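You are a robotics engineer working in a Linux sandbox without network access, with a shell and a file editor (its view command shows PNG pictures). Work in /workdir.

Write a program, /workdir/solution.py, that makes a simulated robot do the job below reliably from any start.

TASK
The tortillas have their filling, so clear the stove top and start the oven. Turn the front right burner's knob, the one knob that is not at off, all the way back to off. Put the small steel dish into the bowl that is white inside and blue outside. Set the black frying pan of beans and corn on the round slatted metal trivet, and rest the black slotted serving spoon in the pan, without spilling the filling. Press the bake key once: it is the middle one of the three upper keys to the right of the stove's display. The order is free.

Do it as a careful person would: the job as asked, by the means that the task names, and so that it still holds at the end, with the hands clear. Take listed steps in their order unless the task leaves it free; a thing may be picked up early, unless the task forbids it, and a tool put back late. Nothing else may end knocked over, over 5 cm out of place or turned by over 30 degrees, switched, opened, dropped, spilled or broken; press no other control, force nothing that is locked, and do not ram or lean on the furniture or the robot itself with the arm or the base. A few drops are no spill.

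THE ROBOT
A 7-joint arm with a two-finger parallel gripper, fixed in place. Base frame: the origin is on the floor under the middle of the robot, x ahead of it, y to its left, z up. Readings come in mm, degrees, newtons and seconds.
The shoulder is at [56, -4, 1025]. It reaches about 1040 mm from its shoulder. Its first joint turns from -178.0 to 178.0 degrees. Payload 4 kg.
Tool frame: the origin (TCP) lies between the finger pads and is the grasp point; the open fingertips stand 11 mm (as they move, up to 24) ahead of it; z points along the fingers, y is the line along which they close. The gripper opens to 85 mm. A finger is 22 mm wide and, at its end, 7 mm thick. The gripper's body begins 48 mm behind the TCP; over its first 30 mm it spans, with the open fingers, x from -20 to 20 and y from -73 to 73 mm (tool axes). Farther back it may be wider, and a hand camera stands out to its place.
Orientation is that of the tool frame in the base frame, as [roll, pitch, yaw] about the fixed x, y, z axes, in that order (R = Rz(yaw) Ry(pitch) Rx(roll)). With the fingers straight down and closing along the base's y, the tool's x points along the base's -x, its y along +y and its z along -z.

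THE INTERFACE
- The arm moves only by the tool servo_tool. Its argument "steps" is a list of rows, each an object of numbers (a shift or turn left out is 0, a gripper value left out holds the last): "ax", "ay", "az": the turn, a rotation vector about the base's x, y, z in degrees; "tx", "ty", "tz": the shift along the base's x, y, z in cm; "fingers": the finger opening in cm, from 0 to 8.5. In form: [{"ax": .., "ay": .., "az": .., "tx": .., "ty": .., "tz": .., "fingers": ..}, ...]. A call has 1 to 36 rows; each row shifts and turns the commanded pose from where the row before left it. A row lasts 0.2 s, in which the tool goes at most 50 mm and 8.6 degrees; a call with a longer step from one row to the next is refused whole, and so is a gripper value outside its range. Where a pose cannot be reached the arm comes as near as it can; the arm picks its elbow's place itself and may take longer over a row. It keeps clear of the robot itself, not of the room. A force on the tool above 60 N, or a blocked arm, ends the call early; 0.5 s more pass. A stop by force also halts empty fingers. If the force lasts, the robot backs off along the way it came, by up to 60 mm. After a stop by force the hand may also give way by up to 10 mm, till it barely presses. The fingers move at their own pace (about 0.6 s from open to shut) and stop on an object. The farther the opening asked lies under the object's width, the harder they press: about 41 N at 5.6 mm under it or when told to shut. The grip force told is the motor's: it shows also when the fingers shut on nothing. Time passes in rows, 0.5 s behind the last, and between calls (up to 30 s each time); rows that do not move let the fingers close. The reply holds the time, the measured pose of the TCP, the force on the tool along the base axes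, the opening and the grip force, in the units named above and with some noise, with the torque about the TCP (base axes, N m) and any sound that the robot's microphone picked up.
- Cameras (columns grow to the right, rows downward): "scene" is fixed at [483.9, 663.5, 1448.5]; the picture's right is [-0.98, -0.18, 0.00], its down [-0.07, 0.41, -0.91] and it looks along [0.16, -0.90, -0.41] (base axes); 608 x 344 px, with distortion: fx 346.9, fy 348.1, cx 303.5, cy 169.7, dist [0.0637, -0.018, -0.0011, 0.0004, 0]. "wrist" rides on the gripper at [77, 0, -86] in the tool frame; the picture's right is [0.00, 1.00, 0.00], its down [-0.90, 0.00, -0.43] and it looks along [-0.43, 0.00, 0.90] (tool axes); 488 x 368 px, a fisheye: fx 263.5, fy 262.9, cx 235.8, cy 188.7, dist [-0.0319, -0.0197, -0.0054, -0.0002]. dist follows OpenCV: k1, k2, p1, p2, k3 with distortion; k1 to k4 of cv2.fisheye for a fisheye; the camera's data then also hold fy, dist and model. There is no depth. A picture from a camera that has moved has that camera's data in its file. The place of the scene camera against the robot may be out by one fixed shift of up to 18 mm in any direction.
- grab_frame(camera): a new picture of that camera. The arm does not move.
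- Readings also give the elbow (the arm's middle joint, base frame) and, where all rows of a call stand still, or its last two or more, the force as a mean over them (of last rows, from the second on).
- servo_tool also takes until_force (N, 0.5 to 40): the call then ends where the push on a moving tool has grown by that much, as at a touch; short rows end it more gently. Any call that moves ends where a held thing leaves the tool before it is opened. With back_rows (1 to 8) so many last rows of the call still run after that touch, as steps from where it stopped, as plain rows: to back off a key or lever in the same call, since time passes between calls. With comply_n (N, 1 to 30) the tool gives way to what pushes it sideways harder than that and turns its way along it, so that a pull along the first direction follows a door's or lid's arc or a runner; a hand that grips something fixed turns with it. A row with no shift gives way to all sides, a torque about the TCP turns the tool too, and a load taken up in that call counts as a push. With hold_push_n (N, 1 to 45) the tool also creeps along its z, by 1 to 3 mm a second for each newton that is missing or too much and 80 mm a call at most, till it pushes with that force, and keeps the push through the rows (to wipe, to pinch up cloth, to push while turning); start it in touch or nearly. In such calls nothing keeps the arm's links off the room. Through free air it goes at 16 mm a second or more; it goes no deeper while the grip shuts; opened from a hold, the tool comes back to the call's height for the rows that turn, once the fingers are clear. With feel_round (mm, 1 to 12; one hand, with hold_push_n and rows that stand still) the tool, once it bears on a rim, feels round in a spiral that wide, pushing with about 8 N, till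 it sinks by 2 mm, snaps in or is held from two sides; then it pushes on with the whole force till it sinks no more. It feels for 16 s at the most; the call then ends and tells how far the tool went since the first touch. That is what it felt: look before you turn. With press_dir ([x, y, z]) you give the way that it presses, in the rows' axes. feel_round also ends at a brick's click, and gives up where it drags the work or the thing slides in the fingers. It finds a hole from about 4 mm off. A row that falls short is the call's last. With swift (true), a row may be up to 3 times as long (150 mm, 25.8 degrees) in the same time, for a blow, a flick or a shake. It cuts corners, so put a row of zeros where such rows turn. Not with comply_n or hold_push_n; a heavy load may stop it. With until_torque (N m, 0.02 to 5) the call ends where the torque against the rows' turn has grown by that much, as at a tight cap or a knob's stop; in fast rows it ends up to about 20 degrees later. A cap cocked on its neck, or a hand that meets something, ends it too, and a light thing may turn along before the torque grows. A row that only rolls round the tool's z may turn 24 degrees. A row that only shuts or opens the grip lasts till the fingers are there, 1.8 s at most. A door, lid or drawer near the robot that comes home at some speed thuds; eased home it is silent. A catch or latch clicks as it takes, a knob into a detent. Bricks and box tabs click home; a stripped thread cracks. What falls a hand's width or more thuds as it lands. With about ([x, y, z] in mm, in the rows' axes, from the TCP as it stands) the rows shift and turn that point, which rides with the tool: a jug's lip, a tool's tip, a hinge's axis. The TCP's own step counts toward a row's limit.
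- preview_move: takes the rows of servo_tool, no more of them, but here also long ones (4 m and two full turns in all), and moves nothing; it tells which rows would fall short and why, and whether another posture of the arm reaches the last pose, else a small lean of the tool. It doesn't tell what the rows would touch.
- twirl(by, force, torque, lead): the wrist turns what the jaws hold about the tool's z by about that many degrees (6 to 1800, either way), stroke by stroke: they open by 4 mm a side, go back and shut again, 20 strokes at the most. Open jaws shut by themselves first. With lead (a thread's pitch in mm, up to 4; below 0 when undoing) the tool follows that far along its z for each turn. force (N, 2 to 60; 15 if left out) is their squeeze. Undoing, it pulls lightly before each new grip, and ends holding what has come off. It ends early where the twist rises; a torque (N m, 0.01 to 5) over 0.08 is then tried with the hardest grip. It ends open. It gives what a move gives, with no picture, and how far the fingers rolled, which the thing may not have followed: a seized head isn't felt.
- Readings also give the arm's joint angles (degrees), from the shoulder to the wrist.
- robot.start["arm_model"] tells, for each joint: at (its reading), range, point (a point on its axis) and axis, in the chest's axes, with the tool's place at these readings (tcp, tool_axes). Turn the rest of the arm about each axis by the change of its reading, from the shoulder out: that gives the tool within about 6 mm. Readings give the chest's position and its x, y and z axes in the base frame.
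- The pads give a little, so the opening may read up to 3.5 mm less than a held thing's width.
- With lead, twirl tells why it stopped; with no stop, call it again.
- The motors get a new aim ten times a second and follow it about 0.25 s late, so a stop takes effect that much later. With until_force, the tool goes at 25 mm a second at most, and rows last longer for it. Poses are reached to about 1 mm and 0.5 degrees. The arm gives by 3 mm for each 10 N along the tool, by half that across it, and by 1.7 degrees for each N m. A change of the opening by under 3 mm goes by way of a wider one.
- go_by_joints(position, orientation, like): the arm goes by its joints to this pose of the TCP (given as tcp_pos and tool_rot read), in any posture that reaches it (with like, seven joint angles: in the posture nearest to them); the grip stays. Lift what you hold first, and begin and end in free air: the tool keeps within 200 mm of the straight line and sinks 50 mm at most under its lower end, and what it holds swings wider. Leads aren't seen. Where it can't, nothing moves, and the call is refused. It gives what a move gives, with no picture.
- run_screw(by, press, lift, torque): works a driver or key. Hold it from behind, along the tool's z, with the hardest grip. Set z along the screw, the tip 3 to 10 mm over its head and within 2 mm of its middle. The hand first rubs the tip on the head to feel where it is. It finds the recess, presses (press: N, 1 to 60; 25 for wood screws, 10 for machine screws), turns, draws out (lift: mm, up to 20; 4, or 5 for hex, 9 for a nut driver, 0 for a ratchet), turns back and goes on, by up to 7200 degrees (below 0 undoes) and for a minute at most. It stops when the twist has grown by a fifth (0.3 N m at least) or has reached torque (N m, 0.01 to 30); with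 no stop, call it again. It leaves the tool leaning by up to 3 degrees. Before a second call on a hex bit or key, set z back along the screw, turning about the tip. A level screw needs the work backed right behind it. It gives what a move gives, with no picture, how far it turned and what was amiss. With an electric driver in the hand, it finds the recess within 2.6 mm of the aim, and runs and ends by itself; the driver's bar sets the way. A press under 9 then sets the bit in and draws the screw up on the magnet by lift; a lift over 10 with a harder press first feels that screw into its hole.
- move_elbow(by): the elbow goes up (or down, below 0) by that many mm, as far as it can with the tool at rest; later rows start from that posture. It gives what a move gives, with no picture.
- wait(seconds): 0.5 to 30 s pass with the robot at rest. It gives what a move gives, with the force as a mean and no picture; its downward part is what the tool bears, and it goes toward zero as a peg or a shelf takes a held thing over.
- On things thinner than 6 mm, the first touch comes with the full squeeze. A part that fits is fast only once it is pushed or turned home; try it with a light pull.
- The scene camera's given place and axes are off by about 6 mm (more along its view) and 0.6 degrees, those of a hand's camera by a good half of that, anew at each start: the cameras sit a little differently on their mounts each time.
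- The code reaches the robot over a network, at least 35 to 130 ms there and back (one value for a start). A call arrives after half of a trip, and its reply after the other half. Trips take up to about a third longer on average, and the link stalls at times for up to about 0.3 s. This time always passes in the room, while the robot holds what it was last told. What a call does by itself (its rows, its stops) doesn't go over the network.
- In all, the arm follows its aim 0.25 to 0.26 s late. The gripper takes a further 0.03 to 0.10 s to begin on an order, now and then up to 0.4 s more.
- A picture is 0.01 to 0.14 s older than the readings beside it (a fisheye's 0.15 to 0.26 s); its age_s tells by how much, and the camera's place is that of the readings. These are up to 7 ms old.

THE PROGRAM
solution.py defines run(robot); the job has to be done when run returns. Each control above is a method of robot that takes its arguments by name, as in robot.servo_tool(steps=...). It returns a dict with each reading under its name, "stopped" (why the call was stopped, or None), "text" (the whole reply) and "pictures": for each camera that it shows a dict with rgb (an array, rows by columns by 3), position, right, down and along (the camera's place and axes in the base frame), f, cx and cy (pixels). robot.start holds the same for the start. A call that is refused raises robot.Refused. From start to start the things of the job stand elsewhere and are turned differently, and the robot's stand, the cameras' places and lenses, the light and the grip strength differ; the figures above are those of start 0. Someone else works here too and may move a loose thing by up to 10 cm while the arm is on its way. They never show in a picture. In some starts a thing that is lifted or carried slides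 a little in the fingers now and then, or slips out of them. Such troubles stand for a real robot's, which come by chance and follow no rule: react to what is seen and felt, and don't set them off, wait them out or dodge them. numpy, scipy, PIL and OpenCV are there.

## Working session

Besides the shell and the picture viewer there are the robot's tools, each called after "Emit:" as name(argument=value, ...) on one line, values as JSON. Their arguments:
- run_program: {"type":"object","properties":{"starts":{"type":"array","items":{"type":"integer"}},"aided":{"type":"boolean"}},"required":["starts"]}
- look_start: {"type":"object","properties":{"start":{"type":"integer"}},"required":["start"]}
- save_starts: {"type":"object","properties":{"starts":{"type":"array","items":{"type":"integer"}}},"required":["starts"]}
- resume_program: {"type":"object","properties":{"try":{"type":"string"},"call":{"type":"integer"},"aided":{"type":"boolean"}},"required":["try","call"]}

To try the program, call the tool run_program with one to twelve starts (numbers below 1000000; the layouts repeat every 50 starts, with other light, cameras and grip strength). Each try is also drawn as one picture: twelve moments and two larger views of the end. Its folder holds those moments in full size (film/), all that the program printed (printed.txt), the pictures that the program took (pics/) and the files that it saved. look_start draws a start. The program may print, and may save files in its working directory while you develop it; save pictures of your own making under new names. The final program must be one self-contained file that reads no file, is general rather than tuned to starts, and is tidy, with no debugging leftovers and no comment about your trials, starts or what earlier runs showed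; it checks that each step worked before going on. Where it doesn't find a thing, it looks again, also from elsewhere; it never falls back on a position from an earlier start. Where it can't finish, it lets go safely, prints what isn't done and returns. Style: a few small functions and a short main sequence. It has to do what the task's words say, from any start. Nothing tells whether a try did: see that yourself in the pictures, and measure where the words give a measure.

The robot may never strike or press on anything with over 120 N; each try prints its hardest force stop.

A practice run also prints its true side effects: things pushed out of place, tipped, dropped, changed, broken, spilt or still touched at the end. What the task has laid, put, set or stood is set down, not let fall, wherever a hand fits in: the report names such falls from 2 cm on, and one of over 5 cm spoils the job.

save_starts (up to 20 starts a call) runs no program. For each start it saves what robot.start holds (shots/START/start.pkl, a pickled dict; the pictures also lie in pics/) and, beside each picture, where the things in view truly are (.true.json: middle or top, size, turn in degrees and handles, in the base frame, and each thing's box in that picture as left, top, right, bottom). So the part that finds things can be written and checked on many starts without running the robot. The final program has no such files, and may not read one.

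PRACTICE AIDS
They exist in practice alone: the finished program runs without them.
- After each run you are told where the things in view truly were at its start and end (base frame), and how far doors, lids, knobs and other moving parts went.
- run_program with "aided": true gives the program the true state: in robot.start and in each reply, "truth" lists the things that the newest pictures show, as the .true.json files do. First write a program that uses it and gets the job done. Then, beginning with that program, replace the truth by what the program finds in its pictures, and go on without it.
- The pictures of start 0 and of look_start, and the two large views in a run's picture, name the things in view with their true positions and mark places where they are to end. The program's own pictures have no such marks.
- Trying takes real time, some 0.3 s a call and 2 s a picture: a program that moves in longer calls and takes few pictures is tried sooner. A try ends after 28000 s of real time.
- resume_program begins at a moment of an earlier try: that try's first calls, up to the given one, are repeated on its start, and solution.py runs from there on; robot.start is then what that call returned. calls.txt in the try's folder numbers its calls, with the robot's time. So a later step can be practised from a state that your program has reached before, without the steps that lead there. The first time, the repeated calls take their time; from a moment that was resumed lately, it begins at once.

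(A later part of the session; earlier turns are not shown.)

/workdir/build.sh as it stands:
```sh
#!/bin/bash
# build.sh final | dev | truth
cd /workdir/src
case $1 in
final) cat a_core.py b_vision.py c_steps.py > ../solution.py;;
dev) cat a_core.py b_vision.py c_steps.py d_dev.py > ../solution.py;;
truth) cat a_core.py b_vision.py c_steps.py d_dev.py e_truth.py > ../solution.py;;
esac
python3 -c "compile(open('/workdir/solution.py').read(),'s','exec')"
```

```bash
cd /workdir && cat src/a_core.py
```

```text
"""Clear the stove top and start the oven.

Lengths are in mm and angles in degrees; poses are 4 x 4 matrices. Once the stove is found, all
places are in the kitchen frame: its origin is on the floor under the front right knob, x points
into the stove, y to the left and z up.
"""
import itertools

import cv2
import numpy as np
from scipy.ndimage import map_coordinates
from scipy.spatial import cKDTree
from scipy.spatial.transform import Rotation

X, Y, Z = np.eye(3)
CAMERA = np.array([77.0, 0.0, -86.0])       # the wrist camera in the tool frame
CAMERA_TILT = 25.5
JOINT_TORQUES = np.array([35, 35, 35, 35, 8.1, 8.1, 8.1])      # N m that each joint can hold
COUNTER_Z, STOVE_Z, GRATE_Z = 915.0, 912.0, 946.0
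NOTHING = np.zeros((0, 4))

# The mast on the robot's own stand and the head on top of it, as balls (x, y, z, radius) in the base frame.
MAST = np.array([[-66, 156, z, 35] for z in range(1000, 1500, 60)] + [[-40, 150, 1530, 100]], float)

# What stands in the kitchen, as boxes: x from, x to, y from, y to, z from, z to.
FURNITURE = np.array([
    [-122, 700, -2500, -120, 0, COUNTER_Z],
    [12, 700, -112, 625, 0, STOVE_Z],
    [-75, 12, -100, 610, 500, 792],         # oven handle and towel
    [-20, 12, 53, 540, 812, 864],           # the other knobs
    [56, 530, -66, 180, 900, GRATE_Z],
    [10, 515, 300, 620, 940, 975],          # baking sheet
    [56, 530, 330, 575, 900, GRATE_Z],
    [570, 700, -112, 625, 900, 1085],       # back panel
    [588, 700, -112, 625, 1085, 1205],
    [333, 400, -427, -287, 900, 1108],      # bag of cheese
    [400, 700, -545, -335, 900, 1115],      # toaster
    [385, 700, -810, -585, 900, 1345],      # blender
    [480, 700, -295, -150, 900, 1105],      # knife block
    [340, 700, -2500, -130, 1340, 2200],    # wall cupboards
    [680, 900, -2500, 2000, 0, 2500],       # wall
], float)

# Where worktops and wall cupboards may be, in the base frame: kept clear till the stove is found.
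UNKNOWN_ROOM = np.array([[100, 2000, -2000, 2000, 0, 1060], [650, 2000, -2000, 2000, 1335, 2500],
                         [500, 2000, -2000, -380, 1335, 2500]], float)


class Trouble(Exception):
    """A step did not work out."""


# ---------------------------------------------------------------- geometry

def unit(v):
    return np.asarray(v, float) / np.linalg.norm(v, axis=-1, keepdims=True)


def heading(azimuth):
    a = np.radians(azimuth)
    return np.stack([np.cos(a), np.sin(a), np.zeros_like(a)], -1)


def azimuth_of(v):
    return np.degrees(np.arctan2(v[1], v[0]))


def shift(offset):
    pose = np.eye(4)
    pose[:3, 3] = offset
    return pose


def turn(axis, angle):
    pose = np.eye(4)
    pose[:3, :3] = Rotation.from_rotvec(unit(axis) * angle, degrees=True).as_matrix()
    return pose


def standing(place, azimuth):
    """The pose of a thing at that place, turned about the vertical."""
    return shift(place) @ turn(Z, azimuth)


def pointing(place, azimuth, tilt, roll=0.0):
    """A tool pose: fingers down, then swung up by tilt toward azimuth. At roll 0 the camera is on top."""
    return standing(place, azimuth) @ turn(Y, -tilt) @ turn(X, 180) @ turn(Z, roll)


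def apply(pose, points):
    return np.asarray(points, float) @ np.swapaxes(pose[..., :3, :3], -1, -2) + pose[..., None, :3, 3].reshape(
        pose.shape[:-2] + (1,) * (pose.ndim > 2) + (3,))


def difference(a, b):
    """The shift and the rotation vector that lead from pose a to pose b."""
    spin = Rotation.from_matrix(b[..., :3, :3] @ np.swapaxes(a[..., :3, :3], -1, -2))
    return b[..., :3, 3] - a[..., :3, 3], spin.as_rotvec(degrees=True)


def between(a, b, step, angle):
    """Evenly spaced poses after a, up to b. Both may be stacks of poses."""
    offset, spin = difference(a, b)
    count = int(np.ceil(max(np.linalg.norm(offset, axis=-1).max() / step,
                            np.linalg.norm(spin, axis=-1).max() / angle, 1e-3)))
    poses = []
    for part in np.arange(1, count + 1) / count:
        pose = a.copy()
        pose[..., :3, :3] = Rotation.from_rotvec(spin * part, degrees=True).as_matrix() @ a[..., :3, :3]
        pose[..., :3, 3] += offset * part
        poses.append(pose)
    return poses


def ring(radius, z, count=48):
    return heading(np.arange(count) * 360 / count) * radius + z * Z


def shell(profile, spacing=6.0):
    """Points on a round vessel, from its (radius, height) profile."""
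    rings = [ring(r, z, int(2 * np.pi * r / spacing) + 1)
             for a, b in zip(profile, profile[1:])
             for r, z in np.linspace(a, b, int(np.hypot(*np.subtract(a, b)) / spacing) + 2)]
    return np.vstack(rings)


def surfaces(balls):
    """Points on each of the balls (x, y, z, radius)."""
    directions = unit([d for d in itertools.product((-1, 0, 1), repeat=3) if any(d)])
    return balls[:, None, :3] + balls[:, None, 3:] * directions


def tip_reach(opening):
    """How far the fingertips stand ahead of the TCP."""
    return np.sqrt(57.5 ** 2 - (opening / 2 - 5.7) ** 2) - 33


def hand_balls(opening):
    """Balls (x, y, z, radius) in the tool frame that fill out the hand."""
    half, tip = opening / 2, tip_reach(opening)
    side = [[7, half + 4, tip - 4, 4], [-7, half + 4, tip - 4, 4], [6, half + 5, tip - 17, 6],
            [-6, half + 5, tip - 17, 6], [0, half + 8, tip - 32, 12], [0, half + 21, tip - 50, 12],
            [0, half / 2 + 43, tip - 68, 11], [0, 60, -70, 12], [9, half / 2 + 9, -45, 11],
            [-9, half / 2 + 9, -45, 11], [0, 6, -92, 42], [55, 25, -165, 25]]
    middle = [[0, 0, -118, 40], [0, 0, -165, 46], [0, 0, -215, 46], [0, 0, -265, 46],
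              [80, 0, -94, 25], [55, 0, -125, 20], [-20, 0, -82, 22]]
    return np.vstack([side, np.multiply(side, [1, -1, 1, 1]), middle])


def finger_balls(opening):
    """Those that show in the wrist camera's pictures, with a margin."""
    balls = hand_balls(opening)
    return np.vstack([balls[(balls[:, 0] < 20) & (balls[:, 2] > -100)], [0, 0, -70, 28]]) + [0, 0, 0, 5]


# ---------------------------------------------------------------- the arm

class Arm:
    """The robot, with a model of its joints and of what is around it."""

    def __init__(self, robot):
        self.robot, self.reading = robot, robot.start
        self.to_base = np.eye(4)
        self.boxes = UNKNOWN_ROOM
        self.things = {}                                                # name: points on its surface
        self.held = NOTHING                                             # balls that ride with the tool
        self.way_out = []                                               # poses that lead back to free air
        self.taken_from = None                                          # the poses over and at a held thing's old place
        self.seen = {}                                                  # name: pose when last seen
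        self.missed_at = []                                             # where things lay that a pinch has missed
        self.spoon_in_pan = None                                        # the spoon's pose in the pan's frame
        self.key_touched = False
        self.camera_error = np.zeros(3)
        self.aim = self.pose
        model = robot.start["arm_model"]
        chest = shift(robot.start["chest position"])
        chest[:3, :3] = np.transpose(robot.start["chest axes"])
        self.rest_angles, self.limits = np.array(model["at"]), np.array(model["range"])
        self.pivots = apply(chest, model["point"])
        self.axes = unit(np.array(model["axis"]) @ chest[:3, :3].T)
        self.rest_pose = shift(model["tcp"])
        self.rest_pose[:3, :3] = Rotation.from_matrix(np.transpose(model["tool_axes"])).as_matrix()
        self.rest_pose = chest @ self.rest_pose

    def work_in(self, kitchen):
        """From now on use the frame whose pose in the present frame is given."""
        self.to_base = self.to_base @ kitchen
        self.aim = np.linalg.inv(kitchen) @ self.aim
        self.boxes, self.seen = FURNITURE, {}

    @property
    def pose(self):
        pose = shift(self.reading["tcp_pos"])
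        pose[:3, :3] = Rotation.from_euler("xyz", self.reading["tool_rot"], degrees=True).as_matrix()
        return np.linalg.inv(self.to_base) @ pose

    @property
    def angles(self):
        return np.array(self.reading["joint angles"], float)

    @property
    def opening(self):
        return self.reading["gripper_width"]

    @property
    def shoulder(self):
        return apply(np.linalg.inv(self.to_base), self.pivots[1])

    def forget(self, *names):
        for name in names:
            self.things.pop(name, None)

    def bearing(self, place):
        return azimuth_of(np.asarray(place) - self.shoulder)

    # -------- kinematics and planning

    def forward(self, angles):
        """Tool poses, joint places and joint axes for a stack of postures."""
        chain = np.tile(np.linalg.inv(self.to_base), (len(angles), 1, 1))
        places, axes = [], []
        for pivot, axis, change in zip(self.pivots, self.axes, (angles - self.rest_angles).T):
            places.append(chain[:, :3, :3] @ pivot + chain[:, :3, 3])
            axes.append(chain[:, :3, :3] @ axis)
            chain[:, :3, :3] = chain[:, :3, :3] @ Rotation.from_rotvec(np.outer(change, axis), degrees=True).as_matrix()
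            chain[:, :3, 3] = places[-1] - chain[:, :3, :3] @ pivot
        return chain @ self.rest_pose, np.stack(places, 1), np.stack(axes, 1)

    def inverse(self, goals, angles, rounds):
        """Postures near the given ones that reach the goals, and by how much they miss them."""
        for _ in range(rounds):
            poses, places, axes = self.forward(angles)
            offset, spin = difference(poses, goals)
            error = np.hstack([offset / 300, np.radians(spin)])
            jacobian = np.concatenate([np.cross(axes, poses[:, None, :3, 3] - places) / 300, axes], 2)
            square = jacobian.transpose(0, 2, 1) @ jacobian + 5e-4 * np.eye(6)
            change = np.degrees(jacobian @ np.linalg.solve(square, error[..., None]))[..., 0]
            change /= np.maximum(1, np.abs(change).max(1, keepdims=True) / 25)
            angles = np.clip(angles + change, self.limits[:, 0] + 1, self.limits[:, 1] - 1)
        return angles, 300 * np.linalg.norm(error, axis=1)

    def gaps(self, centres, radii):
        """How far balls are from the furniture and from the loose things."""
        gap = np.full(centres.shape[:-1], 60.0) + radii
        for box in self.boxes:
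            out = np.maximum(box[0::2] - centres, centres - box[1::2])
            gap = np.minimum(gap, np.linalg.norm(np.maximum(out, 0), axis=-1) + np.minimum(out.max(-1), 0))
        if self.things:
            tree = cKDTree(np.vstack(list(self.things.values())))
            gap = np.minimum(gap, tree.query(centres, distance_upper_bound=90)[0])
        return gap - radii

    def hand_gaps(self, poses, balls):
        return self.gaps(apply(poses, balls[:, :3]), balls[:, 3])

    def arm_gaps(self, angles, balls):
        """The gaps of the forearm to the room, of the hand to the robot's own column and of the arm to the mast."""
        poses, places, _ = self.forward(angles)
        upper_arm, forearm = (np.linspace(places[:, joint], places[:, joint + 2], 5, axis=1) for joint in (1, 3))
        links = apply(self.to_base, np.concatenate([upper_arm, forearm], 1))
        mast = np.linalg.norm(links[:, :, None] - MAST[:, :3], axis=-1) - MAST[:, 3] - 70
        spots = np.concatenate([apply(poses, balls[:, :3]), forearm[:, -1:]], 1) - self.shoulder
        spots[..., 2] = np.maximum(spots[..., 2] - 30, 0)
        own = np.linalg.norm(spots, axis=-1) - np.append(balls[:, 3], 46) - 65
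        return np.c_[self.gaps(forearm, 60.0), own.min(1), mast.min((1, 2))]

    def effort(self, angles, burden):
        """The largest share of a joint's strength that holds the arm and a burden (x, y, z on the tool, N)."""
        poses, places, axes = self.forward(angles)
        weights = [(places[:, [1, 3]].mean(1), 23, 3), (places[:, [3, 5]].mean(1), 16, 5),
                   (apply(poses, [-155 * Z])[:, 0], 23, 7), (apply(poses, [burden[:3]])[:, 0], burden[3], 7)]
        torques = sum((np.cross(centre[:, None] - places, weight * Z) * axes).sum(2) * (np.arange(7) < joints)
                      for centre, weight, joints in weights)
        return (np.abs(torques) / 1000 / JOINT_TORQUES).max(1)

    @staticmethod
    def crowding(gaps):
        """A cost that rises steeply as gaps close."""
        return np.exp(-np.maximum(gaps, -60) / 6).sum(-1)

    def plan(self, paths, opening, costs=0.0, held=NOTHING, burdens=None, touching=0):
        """Choose among paths (lists of poses) the one that the arm follows best.

        held are balls that ride with the tool, burdens what it bears at each pose of a path.
        The last so many stations as touching tells need only be within reach, not in free air.
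        Returns the path's number and the posture in which to begin it.
        """
        balls = np.vstack([hand_balls(opening), held])
        legs = np.swapaxes(paths, 0, 1)
        burdens = np.zeros((len(legs), 4)) if burdens is None else burdens
        stations = [(legs[0], burdens[0])]
        for a, b, burden in zip(legs, legs[1:], burdens[1:]):
            stations += [(poses, burden) for poses in between(a, b, 35, 10)]
        gaps = np.min([self.hand_gaps(poses, balls) for poses, _ in stations[:len(stations) - touching]], 0)
        costs = costs + 10 * self.crowding(gaps)
        order = [i for i in np.argsort(costs) if gaps[i].min() > -2]
        best = (np.inf, None, None)
        for first in range(0, len(order), 30):
            if costs[order[first]] + 30 > best[0]:
                break
            seeds = self.seeds(legs[0][order[first]], bool(np.any(burdens)))
            found = self.best_posture(order[first:first + 30], seeds, stations, costs, balls)
            best = min(best, found, key=lambda choice: choice[0])
        if best[1] is None:
            raise Trouble("the arm finds no free way there")
        return best[1], best[2]

    def seeds(self, pose, laden):
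        """Postures to search from. For a load, the elbow may lie out to the side, which spares the wrist."""
        ahead = azimuth_of(apply(self.to_base, pose[:3, 3]) - self.pivots[0])
        arms = [(0, 30, 0, 80), (-35, 30, -35, 80), (35, 30, 35, 80)] + [(-70, 70, -80, 120), (70, 70, 80, 120)] * laden
        return [self.angles] + [[ahead + a1, a2, a3, a4, a5, a6, a7] for a1, a2, a3, a4 in arms
                                for a5, a6 in ((0, 60), (0, -50), (-70, 60), (70, 60)) for a7 in (-110, 0, 110)]

    def best_posture(self, numbers, seeds, stations, costs, balls):
        """Follow the numbered paths from several postures; gives the best cost, number and posture."""
        number = np.repeat(numbers, len(seeds))
        start, miss = self.inverse(stations[0][0][number], np.tile(seeds, (len(numbers), 1)), 25)
        number, start = number[miss < 2], start[miss < 2]
        angles, strain = start, np.zeros(len(start))
        for poses, burden in stations:
            if not len(number):
                break
            reached, miss = self.inverse(poses[number], angles, 5)
            gaps, effort = self.arm_gaps(reached, balls), self.effort(reached, burden)
            room = np.minimum(reached - self.limits[:, 0], self.limits[:, 1] - reached)
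            jump = np.abs(reached - angles).max(1)
            strain = np.maximum(strain, 10 * self.crowding(gaps) + 60 * np.exp(-room / 8).sum(1)
                                + 600 * np.maximum(effort - 0.9, 0) + np.maximum(jump - 15, 0)
                                + np.maximum(-10 - reached[:, 1], 0) + 0.2 * np.abs(reached[:, 2])
                                + 8 * (reached[:, 5] < 10))
            good = (miss < 2) & (gaps.min(1) > 0) & (effort < 0.99)
            number, start, angles, strain = number[good], start[good], reached[good], strain[good]
        if not len(number):
            return np.inf, None, None
        total = costs[number] + strain + 0.05 * np.abs(start - self.angles).max(1)
        return total.min(), number[total.argmin()], start[total.argmin()]

    def joint_path(self, goal, balls):
        """Postures from the present one to the goal, with a detour where the straight way is tight."""
        start, part = self.angles, np.linspace(0, 1, 25)[:, None, None]
        for count, spread in ((120, 1.0), (1500, 1.5)):
            detours = np.random.default_rng(0).normal(0, spread, (count, 7)) * [15, 20, 15, 20, 20, 30, 15]
            detours[0] = 0
            ways = start + part * (goal - start) + np.sqrt(np.sin(np.pi * part).clip(0)) * detours
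            ways = np.clip(ways, self.limits[:, 0], self.limits[:, 1])
            tools = np.array([self.forward(angles)[0] for angles in ways])
            gaps = np.array([np.hstack([self.hand_gaps(poses, balls), self.arm_gaps(angles, balls)])
                             for poses, angles in zip(tools, ways[:-1])])
            length = np.linalg.norm(np.diff(tools[..., :3, 3], axis=0), axis=2).sum(0)
            best = np.argmin(self.crowding(gaps[1:] - 25).sum(0) + 0.03 * np.linalg.norm(detours, axis=1)
                             + 0.01 * length)
            if np.all(gaps[:, best] >= np.minimum(gaps[0, best] - 3, 0)):
                return ways[:, best]
        raise Trouble("the arm finds no free way there")

    # -------- moving

    def travel(self, pose, posture):
        """Go through free air to a pose, arriving in the given posture."""
        way = self.joint_path(posture, np.vstack([hand_balls(self.opening), self.held]))
        poses, last = [*self.forward(way[:-1])[0], pose], 0
        for number, angles in enumerate(way):
            behind, ahead = np.abs(angles - way[last]).max(), np.abs(angles - posture).max()
            if number == len(way) - 1 or (behind > 28 and ahead > 10):
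                try:
                    self.go_by_joints(poses[number], angles)
                except self.robot.Refused:
                    self.move(*poses[last + 1:number + 1])
                last = number

    def go_by_joints(self, pose, posture):
        goal = self.to_base @ pose
        self.reading = self.robot.go_by_joints(
            position=goal[:3, 3].tolist(), like=posture.tolist(),
            orientation=Rotation.from_matrix(goal[:3, :3]).as_euler("xyz", degrees=True).tolist())
        self.aim = self.pose if self.reading["stopped"] else pose
        if self.reading["stopped"]:
            raise Trouble(f"a move was stopped: {self.reading['stopped']}")

    def begin(self, paths, opening, costs=0.0):
        """Choose one of the paths, go to its first pose and return its number."""
        number, posture = self.plan(paths, opening, costs, self.held)
        self.travel(paths[number][0], posture)
        return number

    def servo(self, **orders):
        try:
            self.reading = self.robot.servo_tool(**orders)
        except self.robot.Refused as refusal:
            self.load()
            self.aim = self.pose
            raise Trouble(f"a move was refused: {refusal}") from None

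    def move(self, *goals, step=30.0, angle=6.0, touch=None):
        """Go in straight lines through the goals. With touch (N), stop at one and return True."""
        rows, last = [], self.aim
        for goal in goals:
            for pose in between(last, goal, step, angle):
                offset, spin = difference(self.to_base @ last, self.to_base @ pose)
                rows.append(dict(zip(("tx", "ty", "tz", "ax", "ay", "az"), np.append(offset / 10, spin).tolist())))
                last = pose
        for first in range(0, len(rows), 36):
            self.servo(steps=rows[first:first + 36], **({"until_force": touch} if touch else {}))
            stopped = self.reading["stopped"]
            if stopped or "out of reach" in self.reading["text"]:
                self.aim = self.pose
                if touch and stopped and "as much as was asked" in stopped:
                    return True
                raise Trouble(f"a move was stopped: {stopped or 'out of reach'}")
        self.aim = last
        return False

    def press(self, direction, force):
        """Creep forward till the tool pushes with that force. Returns the sounds heard."""
        self.servo(steps=[{"tx": 0}] * 9, hold_push_n=force, press_dir=(self.to_base[:3, :3] @ direction).tolist())
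        self.aim = self.pose
        return self.reading.get("heard", "")

    def grip(self, opening):
        self.servo(steps=[{"fingers": opening / 10}])

    def load(self):
        """The mean force and moment on the resting tool."""
        self.reading = self.robot.wait(seconds=0.6)
        spin = self.to_base[:3, :3]
        return np.array(self.reading["force"]) @ spin, np.array(self.reading["moment"]) @ spin

    # -------- looking

    def picture(self):
        """What the wrist camera sees past the fingers and what they hold."""
        view = self.view("wrist")
        view.position += self.pose[:3, :3] @ self.camera_error
        for points in surfaces(np.vstack([finger_balls(self.opening), self.held])):
            view.hide(apply(self.pose, points))
        return view

    def view(self, camera, frame=np.eye(4)):
        return View(self.robot.grab_frame(camera=camera)["pictures"][camera], np.linalg.inv(self.to_base @ frame))
```

Emit:
run_program(starts=[1025,1075,1125], aided=true)

```text
start 1025: the program ran to its end; ended at 129 s after 70 calls; force stops 0; side effects: none; picture: runs/048_start1025/film.png
truly, at the start (base frame, mm): front right burner knob middle [421.0, 45.0, 838.0], turned to 90.0 degrees (shut 0.0, open 180.0); small steel dish middle [806.0, 297.0, 924.0], turned -122.0 degrees; leftover bowl top [422.0, -758.0, 923.0], turned -72.0 degrees; frying pan middle [601.0, 0.0, 999.0], turned -90.0 degrees; trivet middle [406.0, -169.0, 924.0], turned 14.0 degrees; black slotted spoon middle [650.0, -564.0, 930.0], turned -106.0 degrees; bake key middle [1010.0, 235.0, 1144.0], slid to -0.0 (shut 0.0, open 2.0)
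truly, at the end (base frame, mm): front right burner knob middle [421.0, 45.0, 838.0], turned to -0.0 degrees (shut 0.0, open 180.0); small steel dish middle [806.0, 297.0, 924.0], turned -122.0 degrees; frying pan middle [601.0, 0.0, 999.0], turned -90.0 degrees; trivet middle [406.0, -169.0, 924.0], turned 14.0 degrees; black slotted spoon middle [650.0, -564.0, 930.0], turned -106.0 degrees; bake key middle [1010.0, 235.0, 1144.0], slid to -0.0 (shut 0.0, open 2.0); back right burner knob middle [421.0, 124.0, 838.0], turned to 0.0 degrees (shut 0.0, open 180.0); right grate middle [715.0, 103.0, 927.0], turned -90.0 degrees; purple knitted towel middle [374.0, 76.0, 695.0]
truly, parts that move: front right burner knob turns from 0 (shut) to 180 (open) degrees: 90 at the start, -0 to 90 on the way, -0 at the end; bake key slides from 0 (shut) to 2 (open) mm: -0 at the start, -0 to -0 on the way, -0 at the end; back right burner knob turns from 0 (shut) to 180 (open) degrees: 0 at the start, 0 to 0 on the way, 0 at the end; top drawer slides from 0 (shut) to 475 (open) mm: 0 at the start, 0 to 0 on the way, 0 at the end; browning dial turns from 0 (shut) to 240 (open) degrees: 100 at the start, 100 to 100 on the way, 100 at the end; toaster lever slides from 0 (shut) to 58 (open) mm: -0 at the start, -0 to -0 on the way, -0 at the end; blender power key slides from 0 (shut) to 2 (open) mm: -0 at the start, -0 to -0 on the way, -0 at the end; blender pulse key slides from 0 (shut) to 2 (open) mm: -0 at the start, -0 to -0 on the way, -0 at the end

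start 1075: the program ran to its end; ended at 113 s after 65 calls; force stops 0; side effects: none; picture: runs/048_start1075/film.png
truly, at the start (base frame, mm): front right burner knob middle [421.0, 45.0, 838.0], turned to 90.0 degrees (shut 0.0, open 180.0); small steel dish middle [806.0, 297.0, 924.0], turned -122.0 degrees; leftover bowl top [422.0, -758.0, 923.0], turned -72.0 degrees; frying pan middle [601.0, 0.0, 999.0], turned -90.0 degrees; trivet middle [406.0, -169.0, 924.0], turned 14.0 degrees; black slotted spoon middle [650.0, -564.0, 930.0], turned -106.0 degrees; bake key middle [1010.0, 235.0, 1144.0], slid to -0.0 (shut 0.0, open 2.0)
truly, at the end (base frame, mm): front right burner knob middle [421.0, 45.0, 838.0], turned to -0.0 degrees (shut 0.0, open 180.0); small steel dish middle [806.0, 297.0, 924.0], turned -122.0 degrees; frying pan middle [601.0, 0.0, 999.0], turned -90.0 degrees; trivet middle [406.0, -169.0, 924.0], turned 14.0 degrees; black slotted spoon middle [650.0, -564.0, 930.0], turned -106.0 degrees; bake key middle [1010.0, 235.0, 1144.0], slid to -0.0 (shut 0.0, open 2.0); back right burner knob middle [421.0, 124.0, 838.0], turned to 0.0 degrees (shut 0.0, open 180.0); right grate middle [715.0, 103.0, 927.0], turned -90.0 degrees; purple knitted towel middle [374.0, 76.0, 695.0]
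truly, parts that move: front right burner knob turns from 0 (shut) to 180 (open) degrees: 90 at the start, 0 to 90 on the way, -0 at the end; bake key slides from 0 (shut) to 2 (open) mm: -0 at the start, -0 to -0 on the way, -0 at the end; back right burner knob turns from 0 (shut) to 180 (open) degrees: 0 at the start, 0 to 0 on the way, 0 at the end; top drawer slides from 0 (shut) to 475 (open) mm: 0 at the start, 0 to 0 on the way, 0 at the end; browning dial turns from 0 (shut) to 240 (open) degrees: 100 at the start, 100 to 100 on the way, 100 at the end; blender power key slides from 0 (shut) to 2 (open) mm: -0 at the start, -0 to -0 on the way, -0 at the end; blender pulse key slides from 0 (shut) to 2 (open) mm: -0 at the start, -0 to -0 on the way, -0 at the end; second drawer slides from 0 (shut) to 475 (open) mm: 0 at the start, 0 to 0 on the way, 0 at the end

start 1125: the program ran to its end; ended at 115 s after 68 calls; force stops 0; side effects: none; picture: runs/048_start1125/film.png
truly, at the start (base frame, mm): front right burner knob middle [421.0, 45.0, 838.0], turned to 90.0 degrees (shut 0.0, open 180.0); small steel dish middle [806.0, 297.0, 924.0], turned -122.0 degrees; leftover bowl top [422.0, -758.0, 923.0], turned -72.0 degrees; frying pan middle [601.0, 0.0, 999.0], turned -90.0 degrees; trivet middle [406.0, -169.0, 924.0], turned 14.0 degrees; black slotted spoon middle [650.0, -564.0, 930.0], turned -106.0 degrees; bake key middle [1010.0, 235.0, 1144.0], slid to -0.0 (shut 0.0, open 2.0); back right burner knob middle [421.0, 124.0, 838.0], turned to 0.0 degrees (shut 0.0, open 180.0)
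truly, at the end (base frame, mm): front right burner knob middle [421.0, 45.0, 838.0], turned to -0.0 degrees (shut 0.0, open 180.0); small steel dish middle [806.0, 297.0, 924.0], turned -122.0 degrees; frying pan middle [601.0, 0.0, 999.0], turned -90.0 degrees; trivet middle [406.0, -169.0, 924.0], turned 14.0 degrees; black slotted spoon middle [650.0, -564.0, 930.0], turned -106.0 degrees; bake key middle [1010.0, 235.0, 1144.0], slid to -0.0 (shut 0.0, open 2.0); back right burner knob middle [421.0, 124.0, 838.0], turned to 0.0 degrees (shut 0.0, open 180.0); right grate middle [715.0, 103.0, 927.0], turned -90.0 degrees; purple knitted towel middle [374.0, 76.0, 695.0]
truly, parts that move: front right burner knob turns from 0 (shut) to 180 (open) degrees: 90 at the start, -0 to 90 on the way, -0 at the end; bake key slides from 0 (shut) to 2 (open) mm: -0 at the start, -0 to -0 on the way, -0 at the end; back right burner knob turns from 0 (shut) to 180 (open) degrees: 0 at the start, 0 to 0 on the way, 0 at the end; top drawer slides from 0 (shut) to 475 (open) mm: 0 at the start, 0 to 0 on the way, 0 at the end; browning dial turns from 0 (shut) to 240 (open) degrees: 100 at the start, 100 to 100 on the way, 100 at the end; blender power key slides from 0 (shut) to 2 (open) mm: -0 at the start, -0 to -0 on the way, -0 at the end; blender pulse key slides from 0 (shut) to 2 (open) mm: -0 at the start, -0 to -0 on the way, -0 at the end; second drawer slides from 0 (shut) to 475 (open) mm: 0 at the start, 0 to 0 on the way, 0 at the end
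```

```bash
cd /workdir && cp -r src src_ctx6 && ./build.sh dev && cat rep.py | head -60
```

```text
"""rep.py RUN.. [-s] : troubles/moves per run; -s: score statistics"""
import sys,glob,re,numpy as np
from collections import defaultdict
S=defaultdict(list); K=[]; runs=[a for a in sys.argv[1:] if a[0]!='-']
for d in sorted(sum((glob.glob(f'/workdir/runs/{r}*') for r in runs),[])):
    try: L=open(d+'/log.txt').read().split('\n')
    except Exception: continue
    n=d.split('/')[-1].replace('_start','s')
    for l in L:
        w=l.split()
        if l.startswith('##') and '-q' not in sys.argv and not(l.startswith('## MOVED') and 0): print(n,l[3:150])
        if "'heard'" in l and 'press:' not in l and 'knob' not in l: print(n,'HEARD',w[0],re.search(r"'heard': '([^']*)",l).group(1),l.split('<',1)[-1][:70])
        if l.startswith('#S spot_knob'):
            m=re.search(r'float64\(([-\d.]+)\)\) (\S+)',l); K.append((n,float(m.group(1)),m.group(2)) if m else (n,None,l.split()[-1]))
        elif l.startswith(('#S shows','#S measure_f')): S[w[1]].append((n+'.'+w[3],w[4]))
        elif l.startswith('#S'): S[w[1]].append((n+'.'+w[3],float(w[4]),w[5]=='ok',np.array(w[11:14],float) if 'err' in l else None))
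if '-s' in sys.argv:
    np.set_printoptions(suppress=True,precision=1)
    for f,R in S.items():
        if f=='measure_fingers': continue
        if f.startswith('shows'): print(f,sum(r[1]=='True' for r in R),'of',len(R)); continue
        if R[0][3] is None and not any(r[3] is not None for r in R): print(f,'ok',sum(r[2] for r in R),'of',len(R),np.percentile([100*r[1] for r in R],[0,10,50,90])); continue
        R=[r for r in R if r[3] is not None]; lim=60 if f in('watch_trivet','spot_stove') else 15
        T=[r for r in R if np.hypot(*r[3][:2])<lim]; F=[r for r in R if np.hypot(*r[3][:2])>=lim]; E=np.array([r[3] for r in T if r[2]])
        print(f,'n',len(R),'true scores',np.percentile([100*r[1] for r in T],[0,10,50]),'rej',sum(not r[2] for r in T),'mean',E.mean(0),'sd',E.std(0),'max',np.abs(E).max(0),'| false',[(r[0],r[1]) for r in sorted(F,key=lambda r:-r[1])[:3]])
    K=[k for k in K if k[2]!='None']
    if K:
        for lo,hi in((-5,5),(5,60),(60,99)):
            e=[k[1]-float(k[2]) for k in K if k[1] is not None and lo<float(k[2])<=hi]
            if e: print('knob',lo,hi,len(e),np.round([np.mean(e),np.std(e),min(e),max(e)],1),end='; ')
        print('unseen',[k[0] for k in K if k[1] is None])
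```

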